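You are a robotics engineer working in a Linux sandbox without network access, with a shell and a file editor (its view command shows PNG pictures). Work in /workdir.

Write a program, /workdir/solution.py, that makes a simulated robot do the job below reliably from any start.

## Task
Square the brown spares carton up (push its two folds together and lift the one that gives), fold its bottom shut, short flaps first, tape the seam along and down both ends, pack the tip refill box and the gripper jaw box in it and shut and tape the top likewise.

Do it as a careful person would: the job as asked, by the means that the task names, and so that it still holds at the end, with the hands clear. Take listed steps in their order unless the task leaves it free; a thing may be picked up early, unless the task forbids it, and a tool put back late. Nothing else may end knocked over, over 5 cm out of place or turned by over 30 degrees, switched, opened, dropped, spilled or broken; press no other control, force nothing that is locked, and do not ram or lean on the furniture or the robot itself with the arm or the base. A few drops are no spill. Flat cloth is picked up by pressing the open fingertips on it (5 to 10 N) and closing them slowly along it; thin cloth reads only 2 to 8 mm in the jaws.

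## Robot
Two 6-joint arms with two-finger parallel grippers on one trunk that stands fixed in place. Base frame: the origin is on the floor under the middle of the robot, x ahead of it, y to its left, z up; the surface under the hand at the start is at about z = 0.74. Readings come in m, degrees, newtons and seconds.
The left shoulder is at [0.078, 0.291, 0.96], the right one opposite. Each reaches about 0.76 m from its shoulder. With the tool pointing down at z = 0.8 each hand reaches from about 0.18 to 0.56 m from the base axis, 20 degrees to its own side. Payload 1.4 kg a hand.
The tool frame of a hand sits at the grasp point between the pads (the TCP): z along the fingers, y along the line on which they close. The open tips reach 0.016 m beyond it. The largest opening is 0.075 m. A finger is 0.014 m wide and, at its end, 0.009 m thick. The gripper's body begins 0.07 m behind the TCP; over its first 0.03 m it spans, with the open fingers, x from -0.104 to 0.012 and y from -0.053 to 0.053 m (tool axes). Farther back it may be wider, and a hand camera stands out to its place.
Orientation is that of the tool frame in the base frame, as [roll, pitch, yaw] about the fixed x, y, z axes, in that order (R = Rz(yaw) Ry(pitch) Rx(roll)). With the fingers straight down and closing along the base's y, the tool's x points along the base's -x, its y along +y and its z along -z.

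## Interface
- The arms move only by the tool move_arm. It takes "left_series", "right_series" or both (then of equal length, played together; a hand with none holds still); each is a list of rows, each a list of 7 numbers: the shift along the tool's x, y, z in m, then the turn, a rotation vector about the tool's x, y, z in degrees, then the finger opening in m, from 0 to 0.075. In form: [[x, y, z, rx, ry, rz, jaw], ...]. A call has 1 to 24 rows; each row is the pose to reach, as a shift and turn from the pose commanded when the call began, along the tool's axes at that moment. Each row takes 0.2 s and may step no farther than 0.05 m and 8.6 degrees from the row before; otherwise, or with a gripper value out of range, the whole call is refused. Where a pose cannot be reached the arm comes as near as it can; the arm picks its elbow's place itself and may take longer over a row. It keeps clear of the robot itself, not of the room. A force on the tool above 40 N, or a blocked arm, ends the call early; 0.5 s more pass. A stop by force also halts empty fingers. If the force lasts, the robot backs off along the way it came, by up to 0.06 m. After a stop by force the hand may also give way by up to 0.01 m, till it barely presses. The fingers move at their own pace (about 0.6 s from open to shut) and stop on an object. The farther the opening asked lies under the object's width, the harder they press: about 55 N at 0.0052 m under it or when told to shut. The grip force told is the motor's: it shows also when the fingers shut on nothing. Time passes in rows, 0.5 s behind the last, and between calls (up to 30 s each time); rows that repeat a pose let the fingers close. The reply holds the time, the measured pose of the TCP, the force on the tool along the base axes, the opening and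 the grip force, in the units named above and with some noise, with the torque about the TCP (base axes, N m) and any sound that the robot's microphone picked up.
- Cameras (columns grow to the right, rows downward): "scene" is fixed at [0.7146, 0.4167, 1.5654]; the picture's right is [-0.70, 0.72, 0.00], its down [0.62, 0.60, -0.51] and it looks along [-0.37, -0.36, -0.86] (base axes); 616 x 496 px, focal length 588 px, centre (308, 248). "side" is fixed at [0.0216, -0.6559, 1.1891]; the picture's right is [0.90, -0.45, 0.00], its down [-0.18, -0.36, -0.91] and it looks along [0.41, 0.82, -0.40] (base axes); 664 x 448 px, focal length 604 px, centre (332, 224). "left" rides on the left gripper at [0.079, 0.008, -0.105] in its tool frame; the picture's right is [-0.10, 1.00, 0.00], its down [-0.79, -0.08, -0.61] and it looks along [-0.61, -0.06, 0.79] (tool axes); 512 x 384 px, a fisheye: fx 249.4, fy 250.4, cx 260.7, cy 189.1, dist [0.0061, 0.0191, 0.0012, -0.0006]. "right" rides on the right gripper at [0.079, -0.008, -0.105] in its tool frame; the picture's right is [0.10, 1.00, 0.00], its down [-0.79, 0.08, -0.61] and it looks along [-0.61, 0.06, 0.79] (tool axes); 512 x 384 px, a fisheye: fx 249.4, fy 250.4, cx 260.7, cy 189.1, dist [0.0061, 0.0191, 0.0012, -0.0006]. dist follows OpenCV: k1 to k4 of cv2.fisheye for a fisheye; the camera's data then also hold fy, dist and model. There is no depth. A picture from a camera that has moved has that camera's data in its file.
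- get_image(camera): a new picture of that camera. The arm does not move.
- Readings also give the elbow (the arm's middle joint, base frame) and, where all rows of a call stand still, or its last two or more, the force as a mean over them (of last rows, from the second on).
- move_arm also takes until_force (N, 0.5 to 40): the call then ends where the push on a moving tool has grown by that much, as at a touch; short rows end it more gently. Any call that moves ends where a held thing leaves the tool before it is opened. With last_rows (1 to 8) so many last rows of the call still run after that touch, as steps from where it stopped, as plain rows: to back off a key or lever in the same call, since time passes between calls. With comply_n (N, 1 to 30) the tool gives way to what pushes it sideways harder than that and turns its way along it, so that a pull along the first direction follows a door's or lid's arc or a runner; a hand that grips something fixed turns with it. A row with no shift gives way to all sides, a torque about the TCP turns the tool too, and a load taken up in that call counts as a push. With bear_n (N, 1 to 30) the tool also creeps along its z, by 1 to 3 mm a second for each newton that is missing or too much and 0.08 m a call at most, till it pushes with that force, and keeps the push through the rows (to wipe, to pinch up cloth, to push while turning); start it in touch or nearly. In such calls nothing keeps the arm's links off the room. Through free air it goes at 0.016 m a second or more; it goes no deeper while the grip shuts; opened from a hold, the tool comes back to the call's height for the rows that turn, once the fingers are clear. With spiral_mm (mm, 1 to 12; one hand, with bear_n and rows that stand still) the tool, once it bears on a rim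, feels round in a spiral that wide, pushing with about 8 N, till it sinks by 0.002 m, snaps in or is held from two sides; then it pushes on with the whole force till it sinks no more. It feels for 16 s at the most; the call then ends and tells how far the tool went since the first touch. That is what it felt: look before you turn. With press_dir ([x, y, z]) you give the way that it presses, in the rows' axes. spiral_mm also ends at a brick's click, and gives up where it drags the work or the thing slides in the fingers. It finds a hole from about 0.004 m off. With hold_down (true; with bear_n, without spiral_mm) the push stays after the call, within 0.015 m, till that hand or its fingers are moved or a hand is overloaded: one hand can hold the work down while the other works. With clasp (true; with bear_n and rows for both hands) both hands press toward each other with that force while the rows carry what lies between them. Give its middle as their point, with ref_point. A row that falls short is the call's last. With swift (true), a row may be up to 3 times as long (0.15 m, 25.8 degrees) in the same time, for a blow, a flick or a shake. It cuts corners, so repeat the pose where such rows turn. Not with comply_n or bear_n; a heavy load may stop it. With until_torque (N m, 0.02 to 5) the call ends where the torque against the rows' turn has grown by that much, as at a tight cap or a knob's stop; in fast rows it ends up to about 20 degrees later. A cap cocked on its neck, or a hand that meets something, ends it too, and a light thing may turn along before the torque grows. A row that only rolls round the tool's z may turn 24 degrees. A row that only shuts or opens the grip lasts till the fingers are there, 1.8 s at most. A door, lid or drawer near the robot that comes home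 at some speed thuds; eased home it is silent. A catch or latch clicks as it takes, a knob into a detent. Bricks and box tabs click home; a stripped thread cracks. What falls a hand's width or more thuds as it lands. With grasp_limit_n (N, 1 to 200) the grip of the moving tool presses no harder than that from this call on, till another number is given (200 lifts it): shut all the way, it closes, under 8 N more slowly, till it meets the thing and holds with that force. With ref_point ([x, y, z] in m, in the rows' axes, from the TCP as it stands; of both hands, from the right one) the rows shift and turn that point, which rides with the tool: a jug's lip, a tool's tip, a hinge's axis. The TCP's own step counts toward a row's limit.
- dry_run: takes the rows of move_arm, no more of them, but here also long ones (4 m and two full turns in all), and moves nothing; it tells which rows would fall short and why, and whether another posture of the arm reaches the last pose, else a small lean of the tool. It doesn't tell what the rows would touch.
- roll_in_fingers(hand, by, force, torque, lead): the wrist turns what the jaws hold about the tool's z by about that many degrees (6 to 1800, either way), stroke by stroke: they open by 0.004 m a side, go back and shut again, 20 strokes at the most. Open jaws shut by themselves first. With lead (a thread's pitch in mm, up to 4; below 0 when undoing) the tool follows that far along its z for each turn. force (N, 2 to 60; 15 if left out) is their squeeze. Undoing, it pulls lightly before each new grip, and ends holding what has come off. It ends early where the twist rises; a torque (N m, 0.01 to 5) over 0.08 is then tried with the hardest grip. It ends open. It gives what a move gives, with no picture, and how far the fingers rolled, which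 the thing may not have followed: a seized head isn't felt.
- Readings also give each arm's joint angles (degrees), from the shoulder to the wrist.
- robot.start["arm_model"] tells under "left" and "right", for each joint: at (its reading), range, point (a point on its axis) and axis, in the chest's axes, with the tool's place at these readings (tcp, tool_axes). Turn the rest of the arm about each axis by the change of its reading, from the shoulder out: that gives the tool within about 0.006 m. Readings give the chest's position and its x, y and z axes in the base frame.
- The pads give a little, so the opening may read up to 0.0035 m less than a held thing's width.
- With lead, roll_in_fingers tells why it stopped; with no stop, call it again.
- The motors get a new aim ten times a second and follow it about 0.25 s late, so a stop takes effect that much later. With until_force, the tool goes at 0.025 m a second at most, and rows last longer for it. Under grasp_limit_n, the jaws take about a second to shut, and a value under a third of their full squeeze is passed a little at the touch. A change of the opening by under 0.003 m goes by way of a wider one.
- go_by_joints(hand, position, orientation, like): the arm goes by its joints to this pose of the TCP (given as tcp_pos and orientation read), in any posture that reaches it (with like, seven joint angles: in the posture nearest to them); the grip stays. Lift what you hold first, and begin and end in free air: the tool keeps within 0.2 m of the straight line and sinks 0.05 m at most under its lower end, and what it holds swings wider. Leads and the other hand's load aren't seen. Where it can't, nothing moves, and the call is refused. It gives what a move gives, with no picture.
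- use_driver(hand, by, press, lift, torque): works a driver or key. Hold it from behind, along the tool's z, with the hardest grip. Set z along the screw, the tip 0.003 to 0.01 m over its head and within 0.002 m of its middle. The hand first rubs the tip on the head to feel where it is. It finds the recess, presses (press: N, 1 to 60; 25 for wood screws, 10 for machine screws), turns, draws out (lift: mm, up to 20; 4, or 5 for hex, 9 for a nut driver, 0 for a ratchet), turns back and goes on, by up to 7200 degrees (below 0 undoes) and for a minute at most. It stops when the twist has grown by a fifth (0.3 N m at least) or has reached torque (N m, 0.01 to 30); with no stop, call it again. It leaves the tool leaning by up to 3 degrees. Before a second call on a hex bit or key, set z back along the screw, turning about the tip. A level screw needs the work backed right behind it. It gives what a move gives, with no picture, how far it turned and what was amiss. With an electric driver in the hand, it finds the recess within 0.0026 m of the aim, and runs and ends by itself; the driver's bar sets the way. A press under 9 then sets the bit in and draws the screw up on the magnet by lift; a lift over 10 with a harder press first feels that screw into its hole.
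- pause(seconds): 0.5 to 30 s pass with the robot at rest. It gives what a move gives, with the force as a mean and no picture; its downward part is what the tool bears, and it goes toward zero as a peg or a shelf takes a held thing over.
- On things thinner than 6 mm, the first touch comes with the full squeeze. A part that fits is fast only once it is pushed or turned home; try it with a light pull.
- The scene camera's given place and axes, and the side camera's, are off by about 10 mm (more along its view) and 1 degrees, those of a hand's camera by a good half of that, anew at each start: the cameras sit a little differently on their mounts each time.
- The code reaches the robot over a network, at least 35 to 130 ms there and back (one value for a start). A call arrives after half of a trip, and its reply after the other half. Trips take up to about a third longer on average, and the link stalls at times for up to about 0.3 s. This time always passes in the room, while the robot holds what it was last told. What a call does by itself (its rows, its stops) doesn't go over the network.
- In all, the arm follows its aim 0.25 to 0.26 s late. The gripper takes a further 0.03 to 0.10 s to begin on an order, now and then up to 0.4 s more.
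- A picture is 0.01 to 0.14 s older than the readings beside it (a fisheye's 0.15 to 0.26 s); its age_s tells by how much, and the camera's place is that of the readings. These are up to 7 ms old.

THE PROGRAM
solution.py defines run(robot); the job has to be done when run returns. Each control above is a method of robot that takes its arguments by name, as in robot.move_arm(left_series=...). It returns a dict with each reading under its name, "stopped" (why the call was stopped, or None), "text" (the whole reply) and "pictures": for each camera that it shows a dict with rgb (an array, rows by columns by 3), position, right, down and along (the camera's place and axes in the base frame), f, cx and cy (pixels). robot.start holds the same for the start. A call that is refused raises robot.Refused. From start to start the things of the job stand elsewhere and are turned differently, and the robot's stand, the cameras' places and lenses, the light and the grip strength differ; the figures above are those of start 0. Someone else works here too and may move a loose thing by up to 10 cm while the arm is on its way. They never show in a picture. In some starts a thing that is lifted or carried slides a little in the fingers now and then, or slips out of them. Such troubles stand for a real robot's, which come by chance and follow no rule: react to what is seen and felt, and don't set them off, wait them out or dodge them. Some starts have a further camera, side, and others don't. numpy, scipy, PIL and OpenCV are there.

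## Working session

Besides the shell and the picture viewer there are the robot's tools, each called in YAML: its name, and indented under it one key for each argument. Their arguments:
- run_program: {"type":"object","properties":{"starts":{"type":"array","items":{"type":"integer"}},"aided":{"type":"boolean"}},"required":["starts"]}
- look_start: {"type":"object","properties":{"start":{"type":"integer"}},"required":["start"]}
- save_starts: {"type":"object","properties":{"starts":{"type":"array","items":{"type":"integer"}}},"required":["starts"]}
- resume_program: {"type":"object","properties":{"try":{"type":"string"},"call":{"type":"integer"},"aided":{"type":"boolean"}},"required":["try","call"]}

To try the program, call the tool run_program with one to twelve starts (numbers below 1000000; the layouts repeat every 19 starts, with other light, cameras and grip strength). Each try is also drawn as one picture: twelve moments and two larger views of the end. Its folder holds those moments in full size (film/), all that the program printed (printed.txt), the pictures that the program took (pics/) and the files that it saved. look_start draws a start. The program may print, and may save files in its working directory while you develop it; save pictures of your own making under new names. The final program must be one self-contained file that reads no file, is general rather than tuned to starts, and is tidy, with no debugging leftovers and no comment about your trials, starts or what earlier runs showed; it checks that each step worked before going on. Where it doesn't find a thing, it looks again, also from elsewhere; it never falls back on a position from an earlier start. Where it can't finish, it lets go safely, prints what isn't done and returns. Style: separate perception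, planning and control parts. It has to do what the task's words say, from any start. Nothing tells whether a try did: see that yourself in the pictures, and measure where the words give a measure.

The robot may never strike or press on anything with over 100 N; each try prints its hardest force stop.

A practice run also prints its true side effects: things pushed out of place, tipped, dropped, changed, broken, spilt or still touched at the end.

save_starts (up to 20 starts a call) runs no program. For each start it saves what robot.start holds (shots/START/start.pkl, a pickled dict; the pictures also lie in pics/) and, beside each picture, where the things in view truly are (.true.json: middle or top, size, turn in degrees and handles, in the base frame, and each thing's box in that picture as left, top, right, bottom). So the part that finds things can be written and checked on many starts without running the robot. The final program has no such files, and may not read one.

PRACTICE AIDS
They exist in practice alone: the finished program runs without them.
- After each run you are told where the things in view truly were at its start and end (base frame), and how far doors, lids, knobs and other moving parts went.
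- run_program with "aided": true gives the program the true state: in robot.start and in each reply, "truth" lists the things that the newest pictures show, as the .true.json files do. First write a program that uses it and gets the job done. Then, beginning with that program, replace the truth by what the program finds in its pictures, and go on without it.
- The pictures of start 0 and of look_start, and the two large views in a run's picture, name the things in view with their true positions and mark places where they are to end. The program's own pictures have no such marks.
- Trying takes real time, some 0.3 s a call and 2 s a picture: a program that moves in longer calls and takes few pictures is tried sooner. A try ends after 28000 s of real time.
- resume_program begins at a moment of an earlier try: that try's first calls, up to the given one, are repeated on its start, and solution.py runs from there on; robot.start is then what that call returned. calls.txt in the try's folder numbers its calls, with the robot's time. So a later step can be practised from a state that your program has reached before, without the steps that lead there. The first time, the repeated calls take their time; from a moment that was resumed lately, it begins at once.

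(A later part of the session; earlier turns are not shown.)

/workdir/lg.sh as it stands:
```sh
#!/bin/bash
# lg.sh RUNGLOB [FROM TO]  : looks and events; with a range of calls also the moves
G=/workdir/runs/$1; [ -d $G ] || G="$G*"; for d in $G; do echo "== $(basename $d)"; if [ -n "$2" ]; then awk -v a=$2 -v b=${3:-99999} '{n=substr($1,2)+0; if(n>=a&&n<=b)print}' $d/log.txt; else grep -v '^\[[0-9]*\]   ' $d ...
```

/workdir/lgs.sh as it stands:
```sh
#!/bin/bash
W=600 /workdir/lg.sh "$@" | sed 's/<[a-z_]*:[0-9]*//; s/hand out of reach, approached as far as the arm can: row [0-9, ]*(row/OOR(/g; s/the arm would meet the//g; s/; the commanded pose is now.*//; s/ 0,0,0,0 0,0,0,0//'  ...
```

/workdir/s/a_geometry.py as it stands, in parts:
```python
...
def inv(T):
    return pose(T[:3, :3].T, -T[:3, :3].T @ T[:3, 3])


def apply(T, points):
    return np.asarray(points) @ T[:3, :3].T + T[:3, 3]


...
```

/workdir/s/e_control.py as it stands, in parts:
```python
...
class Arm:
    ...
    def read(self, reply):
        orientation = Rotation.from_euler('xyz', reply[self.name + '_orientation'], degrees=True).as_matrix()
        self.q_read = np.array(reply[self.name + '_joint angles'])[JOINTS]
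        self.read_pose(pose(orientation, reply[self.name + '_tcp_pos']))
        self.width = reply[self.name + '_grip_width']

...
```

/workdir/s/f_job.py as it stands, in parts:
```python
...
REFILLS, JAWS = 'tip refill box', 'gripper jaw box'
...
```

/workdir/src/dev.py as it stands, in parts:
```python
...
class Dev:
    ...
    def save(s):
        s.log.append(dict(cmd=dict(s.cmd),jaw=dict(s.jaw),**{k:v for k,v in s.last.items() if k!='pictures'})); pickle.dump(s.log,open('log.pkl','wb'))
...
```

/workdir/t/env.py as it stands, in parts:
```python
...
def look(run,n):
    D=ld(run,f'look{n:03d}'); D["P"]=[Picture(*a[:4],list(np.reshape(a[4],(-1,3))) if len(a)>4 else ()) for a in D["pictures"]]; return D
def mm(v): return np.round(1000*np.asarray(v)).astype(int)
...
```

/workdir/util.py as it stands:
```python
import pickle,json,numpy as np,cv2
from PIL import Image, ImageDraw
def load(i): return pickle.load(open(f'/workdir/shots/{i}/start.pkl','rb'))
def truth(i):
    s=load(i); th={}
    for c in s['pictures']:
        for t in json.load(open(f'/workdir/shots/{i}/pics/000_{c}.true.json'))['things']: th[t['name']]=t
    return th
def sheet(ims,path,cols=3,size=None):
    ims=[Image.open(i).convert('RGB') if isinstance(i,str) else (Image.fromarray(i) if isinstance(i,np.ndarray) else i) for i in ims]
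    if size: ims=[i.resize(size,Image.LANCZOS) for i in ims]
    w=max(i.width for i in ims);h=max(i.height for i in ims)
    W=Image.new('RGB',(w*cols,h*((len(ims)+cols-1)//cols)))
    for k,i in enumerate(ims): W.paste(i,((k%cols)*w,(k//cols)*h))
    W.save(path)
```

run_program:
  starts: [19,22,23,24,25,26,27,28]
  aided: true

```text
start 19: the program ran to its end; ended at 1411 s after 770 calls; force stops 0; side effects: none; picture: runs/073_start19/film.png
truly, at the start (base frame, m): brown spares carton middle [0.37, 0.056, 0.742], turned -118.0 degrees; tip refill box middle [0.371, 0.332, 0.761], turned 128.0 degrees; brown spares carton inside top [0.331, 0.076, 0.814], turned -118.0 degrees; gripper jaw box middle [0.51, -0.242, 0.758], turned 130.0 degrees; blue tape gun middle [0.33, -0.329, 0.769], turned -82.0 degrees; brown spares carton right top flap middle [0.362, -0.137, 0.744], turned to -0.0 degrees (shut 90.0, open 0.0); brown spares carton right wall middle [0.289, -0.099, 0.744], turned to 2.0 degrees (shut 90.0, open 0.0); brown spares carton back top flap middle [0.382, -0.108, 0.75], turned to 0.0 degrees (shut 90.0, open 0.0); brown spares carton back wall middle [0.305, -0.068, 0.75], turned to 178.0 degrees (shut 90.0, open 0.0); plunger middle [0.51, 0.916, 0.778], turned -90.0 degrees
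truly, at the end (base frame, m): brown spares carton middle [0.461, 0.022, 0.792], turned -35.0 degrees; tip refill box middle [0.375, -0.058, 0.768], turned 146.0 degrees; brown spares carton inside top [0.42, -0.037, 0.748], turned -35.0 degrees; gripper jaw box middle [0.422, 0.003, 0.765], turned -34.0 degrees; blue tape gun middle [0.336, -0.332, 0.769], turned -81.0 degrees; brown spares carton back top flap middle [0.402, -0.069, 0.843], turned to 90.3 degrees (shut 90.0, open 0.0); brown spares carton back wall middle [0.382, -0.098, 0.792], turned to 91.5 degrees (shut 90.0, open 0.0); brown spares carton right top flap middle [0.48, -0.079, 0.836], turned to 95.2 degrees (shut 90.0, open 0.0); brown spares carton left top flap middle [0.363, 0.003, 0.839], turned to 90.0 degrees (shut 90.0, open 0.0); brown spares carton left wall middle [0.333, 0.022, 0.792], turned to 88.5 degrees (shut 90.0, open 0.0); brown spares carton right wall middle [0.509, -0.099, 0.792], turned to 88.5 degrees (shut 90.0, open 0.0); brown spares carton front top flap middle [0.44, -0.007, 0.843], turned to 90.3 degrees (shut 90.0, open 0.0); brown spares carton back bottom flap middle [0.402, -0.069, 0.742], turned to 90.0 degrees (shut 90.0, open 0.0); brown spares carton right bottom flap middle [0.48, -0.079, 0.745], turned to 89.7 degrees (shut 90.0, open 0.0); brown spares carton left bottom flap middle [0.363, 0.003, 0.745], turned to 89.7 degrees (shut 90.0, open 0.0)
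truly, parts that move: brown spares carton right top flap turns from 90 (shut) to 0 (open) degrees: -0 at the start, -49 to 160.2 on the way, 95.2 at the end; brown spares carton right wall turns from 90 (shut) to 0 (open) degrees: 2 at the start, 2 to 135 on the way, 88.5 at the end; brown spares carton back top flap turns from 90 (shut) to 0 (open) degrees: 0 at the start, -0.2 to 90.6 on the way, 90.3 at the end; brown spares carton back wall turns from 90 (shut) to 0 (open) degrees: 178 at the start, 45 to 178 on the way, 91.5 at the end; brown spares carton left bottom flap turns from 90 (shut) to 0 (open) degrees: 0 at the start, 0 to 160.5 on the way, 89.7 at the end; brown spares carton front bottom flap turns from 90 (shut) to 0 (open) degrees: 0 at the start, 0 to 90.5 on the way, 90.1 at the end; brown spares carton left wall turns from 90 (shut) to 0 (open) degrees: 2 at the start, 2 to 135 on the way, 88.5 at the end; brown spares carton left top flap turns from 90 (shut) to 0 (open) degrees: 0 at the start, -42.5 to 133.5 on the way, 90 at the end
[86] INTERRUPTED go:145<put:187 stopped in row 3 (left hand): the held thing left the tool; the commanded pose is now the measured one
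[129] INTERRUPTED pick:167<shift:228 stopped in row 3 (right hand): the held thing left the tool; the commanded pose is now the measured one
[131] INTERRUPTED back_off:247 stopped in row 1 (right hand): the held thing left the tool; the commanded pose is now the measured one
[372] INTERRUPTED go:145<tape:622 stopped in row 7 (right hand): the held thing left the tool; the commanded pose is now the measured one
[442] tape [100. 100. 100.]
[768] tape [100. 100. 100.]
The carton is packed, shut and taped.
[770] END 1411s cpu 261

start 22: the program ran to its end; ended at 1419 s after 770 calls; force stops 0; side effects: none; picture: runs/073_start22/film.png
truly, at the start (base frame, m): brown spares carton middle [0.419, 0.138, 0.742], turned -124.0 degrees; tip refill box middle [0.438, 0.363, 0.761], turned 97.0 degrees; brown spares carton inside top [0.383, 0.163, 0.813], turned -124.0 degrees; gripper jaw box middle [0.518, -0.272, 0.758], turned 24.0 degrees; blue tape gun middle [0.33, -0.279, 0.769], turned -82.0 degrees; brown spares carton left bottom flap middle [0.371, 0.213, 0.748], turned to 0.0 degrees (shut 90.0, open 0.0); brown spares carton front bottom flap middle [0.348, 0.186, 0.742], turned to 0.0 degrees (shut 90.0, open 0.0); brown spares carton left wall middle [0.439, 0.167, 0.748], turned to 2.0 degrees (shut 90.0, open 0.0); brown spares carton back bottom flap middle [0.269, 0.071, 0.751], turned to 0.0 degrees (shut 90.0, open 0.0); brown spares carton back wall middle [0.34, 0.022, 0.751], turned to 178.0 degrees (shut 90.0, open 0.0); brown spares carton right bottom flap middle [0.252, 0.04, 0.744], turned to -0.0 degrees (shut 90.0, open 0.0); brown spares carton left top flap middle [0.507, 0.12, 0.748], turned to 0.0 degrees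 (shut 90.0, open 0.0); brown spares carton front top flap middle [0.491, 0.089, 0.742], turned to 0.0 degrees (shut 90.0, open 0.0); brown spares carton right wall middle [0.32, -0.007, 0.744], turned to 2.0 degrees (shut 90.0, open 0.0); brown spares carton back top flap middle [0.412, -0.027, 0.751], turned to 0.0 degrees (shut 90.0, open 0.0); brown spares carton right top flap middle [0.389, -0.053, 0.744], turned to -0.0 degrees (shut 90.0, open 0.0)
truly, at the end (base frame, m): brown spares carton middle [0.477, 0.034, 0.792], turned -32.0 degrees; tip refill box middle [0.398, -0.053, 0.768], turned -32.0 degrees; brown spares carton inside top [0.438, -0.027, 0.748], turned -32.0 degrees; gripper jaw box middle [0.436, 0.005, 0.765], turned 147.0 degrees; blue tape gun middle [0.333, -0.281, 0.769], turned -81.0 degrees; brown spares carton back top flap middle [0.422, -0.059, 0.843], turned to 90.2 degrees (shut 90.0, open 0.0); brown spares carton back wall middle [0.403, -0.09, 0.792], turned to 91.6 degrees (shut 90.0, open 0.0); brown spares carton right top flap middle [0.5, -0.066, 0.836], turned to 95.3 degrees (shut 90.0, open 0.0); brown spares carton left top flap middle [0.38, 0.011, 0.839], turned to 90.0 degrees (shut 90.0, open 0.0); brown spares carton left wall middle [0.349, 0.029, 0.792], turned to 88.4 degrees (shut 90.0, open 0.0); brown spares carton front top flap middle [0.458, 0.004, 0.843], turned to 90.3 degrees (shut 90.0, open 0.0); brown spares carton back bottom flap middle [0.422, -0.059, 0.742], turned to 90.0 degrees (shut 90.0, open 0.0); brown spares carton right wall middle [0.53, -0.085, 0.792], turned to 88.4 degrees (shut 90.0, open 0.0); brown spares carton right bottom flap middle [0.5, -0.066, 0.745], turned to 89.7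 degrees (shut 90.0, open 0.0); brown spares carton left bottom flap middle [0.38, 0.011, 0.745], turned to 89.7 degrees (shut 90.0, open 0.0); brown spares carton front bottom flap middle [0.458, 0.004, 0.742], turned to 90.0 degrees (shut 90.0, open 0.0)
truly, parts that move: brown spares carton left bottom flap turns from 90 (shut) to 0 (open) degrees: 0 at the start, 0 to 160.8 on the way, 89.7 at the end; brown spares carton front bottom flap turns from 90 (shut) to 0 (open) degrees: 0 at the start, 0 to 90.7 on the way, 90 at the end; brown spares carton left wall turns from 90 (shut) to 0 (open) degrees: 2 at the start, 2 to 135 on the way, 88.4 at the end; brown spares carton back bottom flap turns from 90 (shut) to 0 (open) degrees: 0 at the start, -1.9 to 90.5 on the way, 90 at the end; brown spares carton back wall turns from 90 (shut) to 0 (open) degrees: 178 at the start, 45 to 178 on the way, 91.6 at the end; brown spares carton right bottom flap turns from 90 (shut) to 0 (open) degrees: -0 at the start, -0 to 160.4 on the way, 89.7 at the end; brown spares carton left top flap turns from 90 (shut) to 0 (open) degrees: 0 at the start, -45.8 to 133.5 on the way, 90 at the end; brown spares carton front top flap turns from 90 (shut) to 0 (open) degrees: 0 at the start, -1.3 to 90.4 on the way, 90.3 at the end
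[381] tape [100. 100.  70.]
[496] INTERRUPTED go:145<pack:740 stopped in row 24 (left hand): the held thing left the tool; the commanded pose is now the measured one
[685] INTERRUPTED go:145<tape:622 stopped in row 1 (right hand): the held thing left the tool; the commanded pose is now the measured one
[699] INTERRUPTED confirm:88<grip:152 the tape gun has moved
[768] tape [100. 100. 100.]
The carton is packed, shut and taped.
[770] END 1419s cpu 252

start 23: the program ran to its end; ended at 1306 s after 728 calls; force stops 0; side effects: none; picture: runs/073_start23/film.png
truly, at the start (base frame, m): brown spares carton middle [0.352, 0.111, 0.742], turned -77.0 degrees; tip refill box middle [0.56, 0.33, 0.761], turned -103.0 degrees; brown spares carton inside top [0.308, 0.101, 0.813], turned -77.0 degrees; gripper jaw box middle [0.529, -0.304, 0.758], turned 68.0 degrees; blue tape gun middle [0.28, -0.279, 0.769], turned -82.0 degrees; brown spares carton right bottom flap middle [0.311, -0.078, 0.744], turned to -0.0 degrees (shut 90.0, open 0.0); brown spares carton back bottom flap middle [0.3, -0.045, 0.751], turned to 0.0 degrees (shut 90.0, open 0.0); brown spares carton right wall middle [0.392, -0.06, 0.744], turned to 2.0 degrees (shut 90.0, open 0.0); brown spares carton left wall middle [0.344, 0.145, 0.748], turned to 2.0 degrees (shut 90.0, open 0.0); brown spares carton left bottom flap middle [0.263, 0.126, 0.748], turned to 0.0 degrees (shut 90.0, open 0.0)
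truly, at the end (base frame, m): brown spares carton middle [0.458, 0.031, 0.792], turned -34.0 degrees; tip refill box middle [0.374, -0.051, 0.768], turned -34.0 degrees; brown spares carton inside top [0.418, -0.029, 0.748], turned -34.0 degrees; gripper jaw box middle [0.418, 0.003, 0.765], turned 143.0 degrees; blue tape gun middle [0.281, -0.28, 0.769], turned -84.0 degrees; brown spares carton back top flap middle [0.4, -0.061, 0.843], turned to 90.3 degrees (shut 90.0, open 0.0); brown spares carton back wall middle [0.38, -0.09, 0.792], turned to 91.5 degrees (shut 90.0, open 0.0); brown spares carton right top flap middle [0.478, -0.071, 0.836], turned to 95.1 degrees (shut 90.0, open 0.0); brown spares carton left top flap middle [0.361, 0.011, 0.839], turned to 90.0 degrees (shut 90.0, open 0.0); brown spares carton left wall middle [0.331, 0.031, 0.792], turned to 88.5 degrees (shut 90.0, open 0.0); brown spares carton right wall middle [0.508, -0.09, 0.792], turned to 88.5 degrees (shut 90.0, open 0.0); brown spares carton front top flap middle [0.438, 0.001, 0.843], turned to 90.3 degrees (shut 90.0, open 0.0); brown spares carton back bottom flap middle [0.4, -0.061, 0.742], turned to 90.0 degrees (shut 90.0, open 0.0); brown spares carton left bottom flap middle [0.361, 0.011, 0.745], turned to 89.7 degrees (shut 90.0, open 0.0); brown spares carton front bottom flap middle [0.438, 0.001, 0.742], turned to 90.0 degrees (shut 90.0, open 0.0)
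truly, parts that move: brown spares carton right bottom flap turns from 90 (shut) to 0 (open) degrees: -0 at the start, -0 to 159.8 on the way, 89.7 at the end; brown spares carton back bottom flap turns from 90 (shut) to 0 (open) degrees: 0 at the start, -1.4 to 90.5 on the way, 90 at the end; brown spares carton right wall turns from 90 (shut) to 0 (open) degrees: 2 at the start, 2 to 135 on the way, 88.5 at the end; brown spares carton left wall turns from 90 (shut) to 0 (open) degrees: 2 at the start, 2 to 135 on the way, 88.5 at the end; brown spares carton left bottom flap turns from 90 (shut) to 0 (open) degrees: 0 at the start, 0 to 159.6 on the way, 89.7 at the end; brown spares carton left top flap turns from 90 (shut) to 0 (open) degrees: 0 at the start, -44.4 to 133.5 on the way, 90 at the end; brown spares carton front bottom flap turns from 90 (shut) to 0 (open) degrees: 0 at the start, 0 to 90.6 on the way, 90 at the end; brown spares carton front top flap turns from 90 (shut) to 0 (open) degrees: 0 at the start, -2.5 to 90.5 on the way, 90.3 at the end
[377] tape [100. 100. 100.]
[726] tape [100. 100. 100.]
The carton is packed, shut and taped.
[728] END 1306s cpu 225

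start 24: the program ran to its end; ended at 1339 s after 766 calls; force stops 0; side effects: none; picture: runs/073_start24/film.png
truly, at the start (base frame, m): brown spares carton middle [0.302, 0.032, 0.742], turned -68.0 degrees; tip refill box middle [0.41, 0.257, 0.761], turned -146.0 degrees; brown spares carton inside top [0.26, 0.015, 0.813], turned -68.0 degrees; gripper jaw box middle [0.416, -0.334, 0.758], turned -77.0 degrees; brown spares carton left top flap middle [0.365, 0.095, 0.748], turned to 0.0 degrees (shut 90.0, open 0.0); brown spares carton back bottom flap middle [0.273, -0.13, 0.751], turned to 0.0 degrees (shut 90.0, open 0.0); brown spares carton left wall middle [0.289, 0.064, 0.748], turned to 2.0 degrees (shut 90.0, open 0.0); brown spares carton front top flap middle [0.382, 0.064, 0.742], turned to 0.0 degrees (shut 90.0, open 0.0); brown spares carton back wall middle [0.354, -0.098, 0.751], turned to 178.0 degrees (shut 90.0, open 0.0); brown spares carton right bottom flap middle [0.29, -0.161, 0.744], turned to -0.0 degrees (shut 90.0, open 0.0); brown spares carton front bottom flap middle [0.222, 0.0, 0.742], turned to 0.0 degrees (shut 90.0, open 0.0); brown spares carton right wall middle [0.367, -0.131, 0.744], turned to 2.0 degrees (shut 90.0, open 0.0); brown spares carton left bottom flap middle [0.212, 0.034, 0.748], turned to 0.0 degrees (shut 90.0, open 0.0); brown spares carton back top flap middle [0.434, -0.066, 0.751], turned to 0.0 degrees (shut 90.0, open 0.0); brown spares carton right top flap middle [0.443, -0.1, 0.744], turned to -0.0 degrees (shut 90.0, open 0.0); blue tape gun middle [0.28, -0.429, 0.769], turned -82.0 degrees
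truly, at the end (base frame, m): brown spares carton middle [0.467, 0.029, 0.792], turned -32.0 degrees; tip refill box middle [0.387, -0.057, 0.768], turned 149.0 degrees; brown spares carton inside top [0.429, -0.032, 0.748], turned -32.0 degrees; gripper jaw box middle [0.431, -0.003, 0.765], turned 146.0 degrees; blue tape gun middle [0.285, -0.435, 0.769], turned -81.0 degrees; brown spares carton back top flap middle [0.413, -0.065, 0.843], turned to 90.2 degrees (shut 90.0, open 0.0); brown spares carton back wall middle [0.394, -0.095, 0.792], turned to 91.5 degrees (shut 90.0, open 0.0); brown spares carton right top flap middle [0.491, -0.072, 0.836], turned to 94.9 degrees (shut 90.0, open 0.0); brown spares carton left top flap middle [0.371, 0.005, 0.839], turned to 90.0 degrees (shut 90.0, open 0.0); brown spares carton left wall middle [0.34, 0.023, 0.792], turned to 88.5 degrees (shut 90.0, open 0.0); brown spares carton front top flap middle [0.448, -0.002, 0.843], turned to 90.3 degrees (shut 90.0, open 0.0); brown spares carton right wall middle [0.521, -0.09, 0.792], turned to 88.5 degrees (shut 90.0, open 0.0); brown spares carton back bottom flap middle [0.413, -0.065, 0.742], turned to 90.0 degrees (shut 90.0, open 0.0); brown spares carton right bottom flap middle [0.491, -0.071, 0.745], turned to 89.7 degrees (shut 90.0, open 0.0); brown spares carton left bottom flap middle [0.371, 0.005, 0.745], turned to 89.7 degrees (shut 90.0, open 0.0)
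truly, parts that move: brown spares carton left top flap turns from 90 (shut) to 0 (open) degrees: 0 at the start, -41.9 to 133.4 on the way, 90 at the end; brown spares carton back bottom flap turns from 90 (shut) to 0 (open) degrees: 0 at the start, -1.5 to 90.5 on the way, 90 at the end; brown spares carton left wall turns from 90 (shut) to 0 (open) degrees: 2 at the start, 2 to 135 on the way, 88.5 at the end; brown spares carton front top flap turns from 90 (shut) to 0 (open) degrees: 0 at the start, -3 to 90.4 on the way, 90.3 at the end; brown spares carton back wall turns from 90 (shut) to 0 (open) degrees: 178 at the start, 45 to 178 on the way, 91.5 at the end; brown spares carton right bottom flap turns from 90 (shut) to 0 (open) degrees: -0 at the start, -0 to 160.8 on the way, 89.7 at the end; brown spares carton front bottom flap turns from 90 (shut) to 0 (open) degrees: 0 at the start, -0.8 to 90.5 on the way, 90.2 at the end; brown spares carton right wall turns from 90 (shut) to 0 (open) degrees: 2 at the start, 2 to 135 on the way, 88.5 at the end
[415] tape [100. 100.  nan]
[420] tape [100. 100. 100.]
[764] tape [100. 100. 100.]
The carton is packed, shut and taped.
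[766] END 1339s cpu 250

start 25: the program ran to its end; ended at 1257 s after 679 calls; force stops 0; side effects: spares gun is still touched; picture: runs/073_start25/film.png
truly, at the start (base frame, m): brown spares carton middle [0.315, 0.13, 0.742], turned -102.0 degrees; tip refill box middle [0.46, 0.464, 0.761], turned -58.0 degrees; brown spares carton inside top [0.272, 0.139, 0.813], turned -102.0 degrees; gripper jaw box middle [0.447, -0.165, 0.758], turned 159.0 degrees; blue tape gun middle [0.28, -0.279, 0.769], turned -82.0 degrees; brown spares carton right top flap middle [0.361, -0.058, 0.744], turned to -0.0 degrees (shut 90.0, open 0.0); brown spares carton right wall middle [0.28, -0.041, 0.744], turned to 2.0 degrees (shut 90.0, open 0.0); brown spares carton back top flap middle [0.372, -0.024, 0.751], turned to 0.0 degrees (shut 90.0, open 0.0); brown spares carton back wall middle [0.287, -0.007, 0.751], turned to 178.0 degrees (shut 90.0, open 0.0); brown spares carton right bottom flap middle [0.199, -0.024, 0.744], turned to -0.0 degrees (shut 90.0, open 0.0)
truly, at the end (base frame, m): brown spares carton middle [0.438, 0.03, 0.792], turned -38.0 degrees; tip refill box middle [0.353, -0.047, 0.773], turned 139.0 degrees; brown spares carton inside top [0.393, -0.026, 0.748], turned -38.0 degrees; gripper jaw box middle [0.403, 0.012, 0.765], turned -39.0 degrees; blue tape gun middle [0.218, 0.112, 0.971], turned -37.0 degrees; brown spares carton front top flap middle [0.416, 0.002, 0.843], turned to 90.3 degrees (shut 90.0, open 0.0); brown spares carton left top flap middle [0.339, 0.017, 0.839], turned to 90.0 degrees (shut 90.0, open 0.0); brown spares carton back top flap middle [0.374, -0.057, 0.843], turned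 to 90.1 degrees (shut 90.0, open 0.0); brown spares carton right top flap middle [0.451, -0.072, 0.836], turned to 95.1 degrees (shut 90.0, open 0.0); brown spares carton left wall middle [0.311, 0.038, 0.792], turned to 88.3 degrees (shut 90.0, open 0.0); brown spares carton left bottom flap middle [0.339, 0.017, 0.745], turned to 89.7 degrees (shut 90.0, open 0.0); brown spares carton back wall middle [0.352, -0.085, 0.792], turned to 91.7 degrees (shut 90.0, open 0.0); brown spares carton right wall middle [0.479, -0.093, 0.792], turned to 88.3 degrees (shut 90.0, open 0.0); brown spares carton back bottom flap middle [0.374, -0.057, 0.742], turned to 90.0 degrees (shut 90.0, open 0.0); brown spares carton right bottom flap middle [0.45, -0.072, 0.745], turned to 89.7 degrees (shut 90.0, open 0.0); leaflet middle [0.664, 0.084, 0.873], turned -98.0 degrees
truly, parts that move: brown spares carton right top flap turns from 90 (shut) to 0 (open) degrees: -0 at the start, -43.1 to 160.2 on the way, 95.1 at the end; brown spares carton right wall turns from 90 (shut) to 0 (open) degrees: 2 at the start, 2 to 135 on the way, 88.3 at the end; brown spares carton back top flap turns from 90 (shut) to 0 (open) degrees: 0 at the start, -0.4 to 90.5 on the way, 90.1 at the end; brown spares carton back wall turns from 90 (shut) to 0 (open) degrees: 178 at the start, 45 to 178 on the way, 91.7 at the end; brown spares carton right bottom flap turns from 90 (shut) to 0 (open) degrees: -0 at the start, -0 to 160.1 on the way, 89.7 at the end; brown spares carton front bottom flap turns from 90 (shut) to 0 (open) degrees: 0 at the start, -1.3 to 90.7 on the way, 90.1 at the end; brown spares carton left bottom flap turns from 90 (shut) to 0 (open) degrees: 0 at the start, 0 to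 160.2 on the way, 89.7 at the end; brown spares carton back bottom flap turns from 90 (shut) to 0 (open) degrees: 0 at the start, -0.8 to 90.5 on the way, 90 at the end
[337] tape [100. 100. 100.]
[646] INTERRUPTED tape:647<close_end:509 a pose was out of reach
[651] INTERRUPTED back_off:250 a pose was out of reach
[655] INTERRUPTED back_off:250 a pose was out of reach
[659] INTERRUPTED back_off:250 a pose was out of reach
[663] INTERRUPTED back_off:250 a pose was out of reach
[667] INTERRUPTED back_off:250 a pose was out of reach
[671] INTERRUPTED back_off:250 a pose was out of reach
[675] INTERRUPTED back_off:250 a pose was out of reach
[679] INTERRUPTED back_off:250<let_go:788 a pose was out of reach
The hands could not be cleared: a pose was out of reach.
Gave up: a pose was out of reach. Not done: fold the top shut and tape it; take the hands away.
[679] END 1257s cpu 216

start 26: the program ran to its end; ended at 1248 s after 690 calls; force stops 0; side effects: none; picture: runs/073_start26/film.png
truly, at the start (base frame, m): brown spares carton middle [0.396, 0.151, 0.742], turned -95.0 degrees; tip refill box middle [0.388, 0.368, 0.761], turned 81.0 degrees; brown spares carton inside top [0.352, 0.155, 0.813], turned -95.0 degrees; gripper jaw box middle [0.451, -0.188, 0.758], turned -69.0 degrees; brown spares carton back bottom flap middle [0.297, 0.02, 0.751], turned to 0.0 degrees (shut 90.0, open 0.0); brown spares carton right bottom flap middle [0.298, -0.016, 0.744], turned to -0.0 degrees (shut 90.0, open 0.0); brown spares carton back wall middle [0.383, 0.012, 0.751], turned to 178.0 degrees (shut 90.0, open 0.0); brown spares carton right wall middle [0.38, -0.024, 0.744], turned to 2.0 degrees (shut 90.0, open 0.0); brown spares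 carton left bottom flap middle [0.317, 0.194, 0.748], turned to 0.0 degrees (shut 90.0, open 0.0); brown spares carton right top flap middle [0.462, -0.031, 0.744], turned to -0.0 degrees (shut 90.0, open 0.0); brown spares carton front bottom flap middle [0.31, 0.159, 0.742], turned to 0.0 degrees (shut 90.0, open 0.0); brown spares carton back top flap middle [0.469, 0.003, 0.751], turned to 0.0 degrees (shut 90.0, open 0.0); brown spares carton left wall middle [0.399, 0.186, 0.748], turned to 2.0 degrees (shut 90.0, open 0.0); brown spares carton left top flap middle [0.481, 0.178, 0.748], turned to 0.0 degrees (shut 90.0, open 0.0); blue tape gun middle [0.28, -0.279, 0.769], turned -82.0 degrees; brown spares carton front top flap middle [0.482, 0.143, 0.742], turned to 0.0 degrees (shut 90.0, open 0.0)
truly, at the end (base frame, m): brown spares carton middle [0.469, 0.027, 0.792], turned -33.0 degrees; tip refill box middle [0.384, -0.053, 0.768], turned -32.0 degrees; brown spares carton inside top [0.43, -0.033, 0.748], turned -33.0 degrees; gripper jaw box middle [0.43, 0.0, 0.765], turned -35.0 degrees; blue tape gun middle [0.286, -0.28, 0.769], turned -81.0 degrees; brown spares carton back top flap middle [0.413, -0.065, 0.843], turned to 90.0 degrees (shut 90.0, open 0.0); brown spares carton back wall middle [0.394, -0.095, 0.792], turned to 91.5 degrees (shut 90.0, open 0.0); brown spares carton right top flap middle [0.491, -0.073, 0.836], turned to 95.0 degrees (shut 90.0, open 0.0); brown spares carton left top flap middle [0.372, 0.005, 0.839], turned to 90.0 degrees (shut 90.0, open 0.0); brown spares carton left wall middle [0.341, 0.024, 0.792], turned to 88.5 degrees (shut 90.0, open 0.0); brown spares carton front top flap middle [0.449, -0.003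, 0.843], turned to 90.3 degrees (shut 90.0, open 0.0); brown spares carton right wall middle [0.521, -0.092, 0.792], turned to 88.5 degrees (shut 90.0, open 0.0); brown spares carton back bottom flap middle [0.413, -0.065, 0.742], turned to 90.0 degrees (shut 90.0, open 0.0); brown spares carton left bottom flap middle [0.372, 0.005, 0.745], turned to 89.7 degrees (shut 90.0, open 0.0); brown spares carton front bottom flap middle [0.449, -0.003, 0.742], turned to 90.0 degrees (shut 90.0, open 0.0); leaflet middle [0.669, 0.179, 0.873], turned -80.0 degrees
truly, parts that move: brown spares carton back bottom flap turns from 90 (shut) to 0 (open) degrees: 0 at the start, -1.4 to 90.5 on the way, 90 at the end; brown spares carton right bottom flap turns from 90 (shut) to 0 (open) degrees: -0 at the start, -0 to 160 on the way, 89.8 at the end; brown spares carton back wall turns from 90 (shut) to 0 (open) degrees: 178 at the start, 45 to 178 on the way, 91.5 at the end; brown spares carton right wall turns from 90 (shut) to 0 (open) degrees: 2 at the start, 2 to 135 on the way, 88.5 at the end; brown spares carton left bottom flap turns from 90 (shut) to 0 (open) degrees: 0 at the start, 0 to 160.4 on the way, 89.7 at the end; brown spares carton right top flap turns from 90 (shut) to 0 (open) degrees: -0 at the start, -42.6 to 160 on the way, 95 at the end; brown spares carton front bottom flap turns from 90 (shut) to 0 (open) degrees: 0 at the start, 0 to 90.5 on the way, 90 at the end; brown spares carton back top flap turns from 90 (shut) to 0 (open) degrees: 0 at the start, -1.6 to 90.3 on the way, 90 at the end
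[361] tape [100. 100.  90.]
[688] tape [100. 100. 100.]
The carton is packed, shut and taped.
[690] END 1248s cpu 233

start 27: the program ran to its end; ended at 1169 s after 566 calls; force stops 0; side effects: none; picture: runs/073_start27/film.png
truly, at the start (base frame, m): brown spares carton middle [0.428, -0.026, 0.742], turned -57.0 degrees; tip refill box middle [0.516, 0.189, 0.761], turned -163.0 degrees; brown spares carton inside top [0.39, -0.05, 0.813], turned -57.0 degrees; gripper jaw box middle [0.71, -0.278, 0.758], turned -119.0 degrees; blue tape gun middle [0.38, -0.429, 0.769], turned -82.0 degrees; brown spares carton right bottom flap middle [0.452, -0.218, 0.744], turned to -0.0 degrees (shut 90.0, open 0.0); plunger middle [0.56, 0.816, 0.778], turned -90.0 degrees; drive bar middle [0.385, 0.875, 0.761], turned -90.0 degrees; brown spares carton back bottom flap middle [0.43, -0.191, 0.751], turned to 0.0 degrees (shut 90.0, open 0.0); plate rest middle [0.42, 0.875, 0.748], turned -90.0 degrees; clamp plate middle [0.455, 0.875, 0.759], turned -90.0 degrees
truly, at the end (base frame, m): brown spares carton middle [0.311, -0.234, 0.764], turned -111.0 degrees; tip refill box middle [0.264, -0.196, 0.823], turned 69.0 degrees; brown spares carton inside top [0.243, -0.208, 0.808], turned -111.0 degrees; gripper jaw box middle [0.278, -0.218, 0.776], turned -111.0 degrees; brown spares carton back top flap middle [0.32, -0.244, 0.932], turned to -0.8 degrees (shut 90.0, open 0.0); brown spares carton back wall middle [0.248, -0.216, 0.893], turned to 92.8 degrees (shut 90.0, open 0.0); brown spares carton right top flap middle [0.304, -0.362, 0.864], turned to -19.7 degrees (shut 90.0, open 0.0); brown spares carton right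 wall middle [0.241, -0.325, 0.828], turned to 87.2 degrees (shut 90.0, open 0.0); brown spares carton back bottom flap middle [0.221, -0.206, 0.838], turned to 89.7 degrees (shut 90.0, open 0.0); brown spares carton right bottom flap middle [0.214, -0.276, 0.809], turned to 89.7 degrees (shut 90.0, open 0.0); brown spares carton front top flap middle [0.382, -0.261, 0.803], turned to 0.2 degrees (shut 90.0, open 0.0); brown spares carton left top flap middle [0.389, -0.138, 0.865], turned to -22.9 degrees (shut 90.0, open 0.0); brown spares carton left wall middle [0.318, -0.125, 0.829], turned to 87.2 degrees (shut 90.0, open 0.0); brown spares carton front bottom flap middle [0.253, -0.211, 0.773], turned to 89.9 degrees (shut 90.0, open 0.0); brown spares carton left bottom flap middle [0.267, -0.144, 0.806], turned to 89.7 degrees (shut 90.0, open 0.0); blue tape gun middle [0.379, -0.46, 0.769], turned -82.0 degrees
truly, parts that move: brown spares carton right bottom flap turns from 90 (shut) to 0 (open) degrees: -0 at the start, -0 to 160.6 on the way, 89.7 at the end; brown spares carton back bottom flap turns from 90 (shut) to 0 (open) degrees: 0 at the start, -0.7 to 90.5 on the way, 89.7 at the end; brown spares carton left top flap turns from 90 (shut) to 0 (open) degrees: 0 at the start, -45.4 to 0 on the way, -22.9 at the end; brown spares carton left wall turns from 90 (shut) to 0 (open) degrees: 2 at the start, 2 to 135 on the way, 87.2 at the end; brown spares carton front top flap turns from 90 (shut) to 0 (open) degrees: 0 at the start, -1 to 3.3 on the way, 0.2 at the end; brown spares carton left bottom flap turns from 90 (shut) to 0 (open) degrees: 0 at the start, 0 to 160.4 on the way, 89.7 at the end; brown spares carton front bottom flap turns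 from 90 (shut) to 0 (open) degrees: 0 at the start, 0 to 90.5 on the way, 89.9 at the end; brown spares carton back top flap turns from 90 (shut) to 0 (open) degrees: 0 at the start, -4.8 to 4.5 on the way, -0.8 at the end
[353] tape [100. 100. 100.]
Gave up: the carton is nowhere to be seen. Not done: pack the gripper jaw box; fold the top shut and tape it; take the hands away.
[566] END 1169s cpu 342

start 28: the program ran to its end; ended at 1276 s after 715 calls; force stops 0; side effects: none; picture: runs/073_start28/film.png
truly, at the start (base frame, m): brown spares carton middle [0.377, 0.124, 0.742], turned -63.0 degrees; tip refill box middle [0.427, 0.354, 0.761], turned -7.0 degrees; brown spares carton inside top [0.337, 0.103, 0.813], turned -63.0 degrees; gripper jaw box middle [0.452, -0.199, 0.758], turned 6.0 degrees; brown spares carton back bottom flap middle [0.364, -0.04, 0.751], turned to 0.0 degrees (shut 90.0, open 0.0); brown spares carton left top flap middle [0.434, 0.193, 0.748], turned to 0.0 degrees (shut 90.0, open 0.0); brown spares carton right bottom flap middle [0.384, -0.07, 0.744], turned to -0.0 degrees (shut 90.0, open 0.0); brown spares carton left wall middle [0.36, 0.155, 0.748], turned to 2.0 degrees (shut 90.0, open 0.0); brown spares carton front bottom flap middle [0.3, 0.084, 0.742], turned to 0.0 degrees (shut 90.0, open 0.0); brown spares carton front top flap middle [0.453, 0.163, 0.742], turned to 0.0 degrees (shut 90.0, open 0.0); brown spares carton left bottom flap middle [0.287, 0.117, 0.748], turned to 0.0 degrees (shut 90.0, open 0.0); brown spares carton back wall middle [0.441, -0.001, 0.751], turned to 178.0 degrees (shut 90.0, open 0.0); brown spares carton right wall middle [0.457, -0.032,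 0.744], turned to 2.0 degrees (shut 90.0, open 0.0); brown spares carton back top flap middle [0.518, 0.039, 0.751], turned to 0.0 degrees (shut 90.0, open 0.0); brown spares carton right top flap middle [0.53, 0.006, 0.744], turned to -0.0 degrees (shut 90.0, open 0.0); blue tape gun middle [0.28, -0.329, 0.769], turned -82.0 degrees
truly, at the end (base frame, m): brown spares carton middle [0.46, 0.024, 0.792], turned -33.0 degrees; tip refill box middle [0.378, -0.059, 0.768], turned -34.0 degrees; brown spares carton inside top [0.42, -0.036, 0.748], turned -33.0 degrees; gripper jaw box middle [0.422, 0.002, 0.765], turned 147.0 degrees; blue tape gun middle [0.284, -0.328, 0.769], turned -81.0 degrees; brown spares carton back top flap middle [0.404, -0.069, 0.843], turned to 90.1 degrees (shut 90.0, open 0.0); brown spares carton back wall middle [0.384, -0.099, 0.792], turned to 91.5 degrees (shut 90.0, open 0.0); brown spares carton right top flap middle [0.481, -0.077, 0.836], turned to 95.0 degrees (shut 90.0, open 0.0); brown spares carton left top flap middle [0.363, 0.002, 0.839], turned to 90.0 degrees (shut 90.0, open 0.0); brown spares carton left wall middle [0.332, 0.021, 0.792], turned to 88.5 degrees (shut 90.0, open 0.0); brown spares carton front top flap middle [0.44, -0.006, 0.843], turned to 90.3 degrees (shut 90.0, open 0.0); brown spares carton right wall middle [0.511, -0.096, 0.792], turned to 88.5 degrees (shut 90.0, open 0.0); brown spares carton back bottom flap middle [0.404, -0.069, 0.742], turned to 90.0 degrees (shut 90.0, open 0.0); brown spares carton right bottom flap middle [0.481, -0.077, 0.745], turned to 89.7 degrees (shut 90.0, open 0.0); brown spares carton left bottom flap middle [0.363, 0.002, 0.745], turned to 89.7 degrees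 (shut 90.0, open 0.0); brown spares carton front bottom flap middle [0.44, -0.006, 0.742], turned to 90.0 degrees (shut 90.0, open 0.0)
truly, parts that move: brown spares carton back bottom flap turns from 90 (shut) to 0 (open) degrees: 0 at the start, -1.1 to 90.5 on the way, 90 at the end; brown spares carton left top flap turns from 90 (shut) to 0 (open) degrees: 0 at the start, -41.9 to 133.5 on the way, 90 at the end; brown spares carton right bottom flap turns from 90 (shut) to 0 (open) degrees: -0 at the start, -0 to 159.8 on the way, 89.7 at the end; brown spares carton left wall turns from 90 (shut) to 0 (open) degrees: 2 at the start, 2 to 135 on the way, 88.5 at the end; brown spares carton front bottom flap turns from 90 (shut) to 0 (open) degrees: 0 at the start, 0 to 90.6 on the way, 90 at the end; brown spares carton front top flap turns from 90 (shut) to 0 (open) degrees: 0 at the start, -2.1 to 90.4 on the way, 90.3 at the end; brown spares carton left bottom flap turns from 90 (shut) to 0 (open) degrees: 0 at the start, 0 to 159.9 on the way, 89.7 at the end; brown spares carton back wall turns from 90 (shut) to 0 (open) degrees: 178 at the start, 45 to 178 on the way, 91.5 at the end
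[393] tape [100. 100. 100.]
[713] tape [100. 100. 100.]
The carton is packed, shut and taped.
[715] END 1276s cpu 234
```

```bash
cd /workdir; C=230 ./lgs.sh 073_start25 628 656; echo; C=200 ./lgs.sh 073_start27 495 566 | grep -v "view:"
```

```text
== 073_start25
[629] L62 confirm:82 carton seen 1s [412 -35 795] y-40 up1.0 w92 48,97,48,83 90,97,90,97 err [2 -2 3] 0.3 truew92 51,95,51,88 90,90,90,90
[630] tape:628 l e[-9 0 -2] w38 F[0 0 21] | [407 -34 792] y-39 r-0 p-0 w92 89,95,90,90
[633] L63 confirm:82 carton seen 1s [407 -32 795] y-39 up1.0 w92 90,97,90,83 90,97,90,97 err [0 1 3] 0.5 truew92 89,95,90,90 90,90,90,90
[634] tape:633 r e[-1 -2 -3] w22 F[0 -2 -3] 
[635] tape:634 r e[2 -1 -1] w22 F[6 -4 -6] heard: rip 
[636] tape:635 r e[4 -2 0] w22 F[4 -4 -6] heard: rip 
[637] tape:638 r e[-7 1 -12] w22 F[2 0 2] heard: rip, rip | [407 -34 792] y-39 r-0 p-0 w92 90,95,90,90
[638] tape:641 l e[-7 -1 -1] w37 F[-4 2 8] 
[639] tape:642 l e[3 1 -3] w37 F[2 -1 1] 
[640] tape:643 l e[-1 1 0] w0 F[-3 0 0] 
[642] tape:644 r e[-3 1 -6] w22 F[0 -2 3] heard: rip, rip 
[643] tape:645 l e[1 2 -1] w0 F[0 0 1] 
[644] tape:646 l e[2 4 -8] w0 F[0 2 16] 
[646] INTERRUPTED tape:647 a pose was out of reach
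[646] tape:647 r e[1 0 0] w22 F[0 0 -4] 
[648] back_off:247 l e[3 2 -5] w0 F[0 3 6] r e[1 0 0] w22 F[0 0 -4] 
[649] back_off:250 l e[3 3 -5] w0 F[-1 1 -1] 
[651] INTERRUPTED back_off:250 a pose was out of reach
[651] back_off:250 r e[0 0 -1] w22 F[1 0 -4] 
[653] back_off:247 l e[0 5 -4] w0 F[-1 -1 -1] r e[1 0 -1] w22 F[0 0 -5] 
[655] INTERRUPTED back_off:250 a pose was out of reach
[655] back_off:250 r e[0 0 0] w22 F[1 1 -4] 

== 073_start27
[495] L48 confirm:82 carton seen 1s [356 8 795] y-91 up1.0 w93 1,-24,1,-24 90,97,90,97 err [0 4 1] 0.1 truew93 1,-20,1,-24 90,90,90,90
[496] push_aside:776 l e[-3 4 -2] w0 F[0 0 0] 
[497] push_aside:777 l e[2 1 -3] w0 F[-1 3 -1] 
[498] push_aside:777 l e[1 0 -1] w0 F[0 2 -1] 
[499] push_aside:778 l e[-2 3 -1] w0 F[2 -2 0] | [355 4 793] y-91 r-0 p0 w93 1,-20,1,-24
[500] push_aside:779 l e[-6 3 -2] w0 F[1 0 -1] 
[505] L49 find:69 carton seen 2s [355 5 795] y-90 up1.0 w93 -0,-24,4,-24 90,97,90,97 err [0 1 1] 0.4 truew93 1,-20,1,-24 90,90,90,90
[505] STEP pack the gripper jaw box 967s cpu 191
[506] go:145 l e[2 0 -1] w0 F[1 -1 1] 
[507] go:145 r e[4 -1 -3] w75 F[-4 0 0] | [355 4 793] y-91 r-0 p-0 w93 1,-20,1,-24
[510] L50 confirm:82 gripper jaw box seen 48/48 s3.3 0s [706 -290 758] y-119 err [1 1 0] 1.3
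[511] grip:154 r e[-1 -1 1] w75 F[0 1 1] 
[512] grip:158 r e[2 0 1] w53 F[-2 0 3] 
[513] pick:167 r e[3 0 9] w53 F[-2 0 -2] 
[514] go:145 r e[-5 0 -9] w53 F[3 0 -2] | [355 4 793] y-91 r-0 p0 w93 1,-20,1,-24
[515] put:188 r e[-5 0 -2] w53 F[1 0 -1] 
[516] put:189 r e[0 0 1] w53 F[-2 1 0] | [355 4 793] y-91 r0 p0 w93 1,-20,1,-24
[517] put:190 r e[1 -1 3] w53 F[-2 -1 2] | [355 4 793] y-91 r-0 p0 w93 1,-20,1,-24
[518] release:180 r e[2 -1 2] w53 F[-2 0 2] 
[519] release:181 r e[1 -1 0] w75 F[-2 -1 1] 
[520] leave:197 r e[3 -2 -2] w75 F[0 0 0] 
[523] L51 find:69 gripper jaw box seen 52/52 s3.3 0s [591 -295 758] y-120 err [2 0 0] 1.3
[524] go:145 r e[-2 0 2] w75 F[-3 0 -1] | [355 4 793] y-91 r0 p0 w93 1,-20,1,-24
[527] L52 confirm:82 gripper jaw box seen 59/59 s2.6 0s [592 -293 758] y-120 err [4 1 0] 1.3
[528] grip:154 r e[1 -2 5] w75 F[1 0 0] 
[529] grip:157 r e[2 -2 -2] w75 F[-1 0 0] 
[530] grip:157 r e[1 0 -2] w75 F[3 0 1] 
[531] grip:157 r e[-7 1 -3] w75 F[-2 0 0] 
[532] grip:158 r e[-9 2 -2] w50 F[-4 0 0] 
[533] pick:167 r e[5 1 11] w50 F[-4 0 -3] 
[534] go:145 r e[0 -1 -7] w50 F[2 2 0] | [355 4 793] y-91 r-0 p0 w93 1,-20,1,-24
[535] L53 measure_grasp:173 grasp 29/33 [1. -0.4 -0.4 1.4 -0.6 -1. ]
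[538] L54 confirm:82 carton seen 1s [353 -1 795] y-91 up1.0 w95 1,-24,2,-24 90,97,90,97 err [-2 -5 1] 0.8 truew93 1,-20,1,-24 90,90,90,90
[539] pack:743 r e[-1 1 -2] w50 F[0 -1 -1] 
[540] pack:745 r e[0 -1 -1] w50 F[0 0 -1] 
[541] release:180 r e[1 0 -1] w50 F[0 1 2] 
[542] release:181 r e[2 1 -1] w55 F[0 -1 4] | [356 4 793] y-90 r-0 p0 w93 1,-20,1,-24
[543] pack:748 r e[-3 -6 -15] w55 F[0 0 -4] | [325 -5 940] y-91 r-13 p-9 w93 1,-20,1,-24
[544] inside True (array([-20, 22, 162]), 2)
[549] L55 find:69 carton lost 10s [353 -1 795] y-91 up1.0 w95 1,-24,2,-24 90,97,90,97 err [99 250 -182] 26.1 truew93 1,-20,1,-24 90,90,90,90
[554] L56 find:69 carton lost 18s [353 -1 795] y-91 up1.0 w95 1,-24,2,-24 90,97,90,97 err [160 161 -138] 28.1 truew93 -5,-20,0,-23 90,90,90,90
[559] L57 find:69 carton lost 24s [353 -1 795] y-91 up1.0 w95 1,-24,2,-24 90,97,90,97 err [127 175 -79] 39.8 truew93 -2,-20,0,-23 90,90,90,90
[564] L58 find:69 carton lost 31s [353 -1 795] y-91 up1.0 w95 1,-24,2,-24 90,97,90,97 err [77 226 -34] 66.5 truew93 -1,-20,0,-23 90,90,90,90
[566] back_off:247 l e[7 4 1] w0 F[-1 0 0] r e[0 -3 1] w56 F[-1 1 -1] 
[566] END 1169s cpu 342
```

```bash
cd /workdir; export OMP_NUM_THREADS=1; grep -n "inside" runs/073_start*/log.txt | cut -c1-120; ls runs/073_start27/pics | tail -22 | tr '\n' ' '; python3 - <<'E'
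exec(open('/workdir/t/env.py').read())
for n in (49,54,55):
    D=look('073_start27',n); c=D['true']; 
    for b in (REFILLS,JAWS):
        t=D['truth'].get(b); print(n,b,t and (t['n'],mm(apply(inv(c.T),t['centre'])),t['yaw'],t.get('tilt')))
D=look('073_start27',55)
ims=[cv2.resize(np.uint8(np.clip(p.rgb*1.3,0,255)),(512,384)) for p in D['P']]
Image.fromarray(np.hstack(ims)).save('tmp/a.png')
E
```

```text
runs/073_start19/log.txt:401:[568] inside True (array([-21, -14,  20]), -1)
runs/073_start19/log.txt:439:[617] inside True (array([-24,  34,  17]), 0)
runs/073_start22/log.txt:368:[505] inside False (array([-210,   21,   13]), -85)
runs/073_start22/log.txt:369:[505] inside False (array([-210,   21,   13]), -85)
runs/073_start22/log.txt:370:[505] inside False (array([-210,   21,   13]), -85)
runs/073_start22/log.txt:392:[537] inside True (array([-15, -10,  20]), 0)
runs/073_start22/log.txt:430:[585] inside True (array([-21,  26,  17]), -1)
runs/073_start23/log.txt:369:[505] inside True (array([-21, -12,  20]), -1)
runs/073_start23/log.txt:407:[551] inside True (array([-21,  27,  17]), -3)
runs/073_start24/log.txt:397:[546] inside True (array([-18, -15,  20]), 0)
runs/073_start24/log.txt:433:[593] inside True (array([-16,  27,  17]), -3)
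runs/073_start25/log.txt:341:[470] inside True (array([-20, -16,  20]), 0)
runs/073_start25/log.txt:383:[520] inside True (array([-19,  35,  17]), -1)
runs/073_start26/log.txt:358:[493] inside True (array([-23, -15,  20]), 0)
runs/073_start26/log.txt:399:[542] inside True (array([-20,  26,  17]), -3)
runs/073_start27/log.txt:348:[480] inside True (array([-23, -18,  20]), 0)
runs/073_start27/log.txt:398:[544] inside True (array([-20,  22, 162]), 2)
runs/073_start28/log.txt:386:[519] inside True (array([-21, -14,  20]), 0)
runs/073_start28/log.txt:423:[564] inside True (array([-23,  34,  17]), 0)
578_left.json 578_left.png 579_right.json 579_right.png 582_scene.json 582_scene.png 583_left.json 583_left.png 584_right.json 584_right.png 587_scene.json 587_scene.png 588_left.json 588_left.png 589_right.json 589_right.png 592_scene.json 592_scene.png 593_left.json 593_left.png 594_right.json 594_right.png 49 tip refill box (505, array([-27, -44, -25]), 91.0, 0)
49 gripper jaw box (505, array([292, 353, -35]), -119.0, 0)
54 tip refill box (538, array([-27, -44, -25]), 91.0, 0)
54 gripper jaw box (538, array([-21,  11, 167]), -87.0, 12)
55 tip refill box (549, array([-28, -43, -22]), 79.0, 23)
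55 gripper jaw box (549, array([-15,  29, -28]), -99.0, 25)
```

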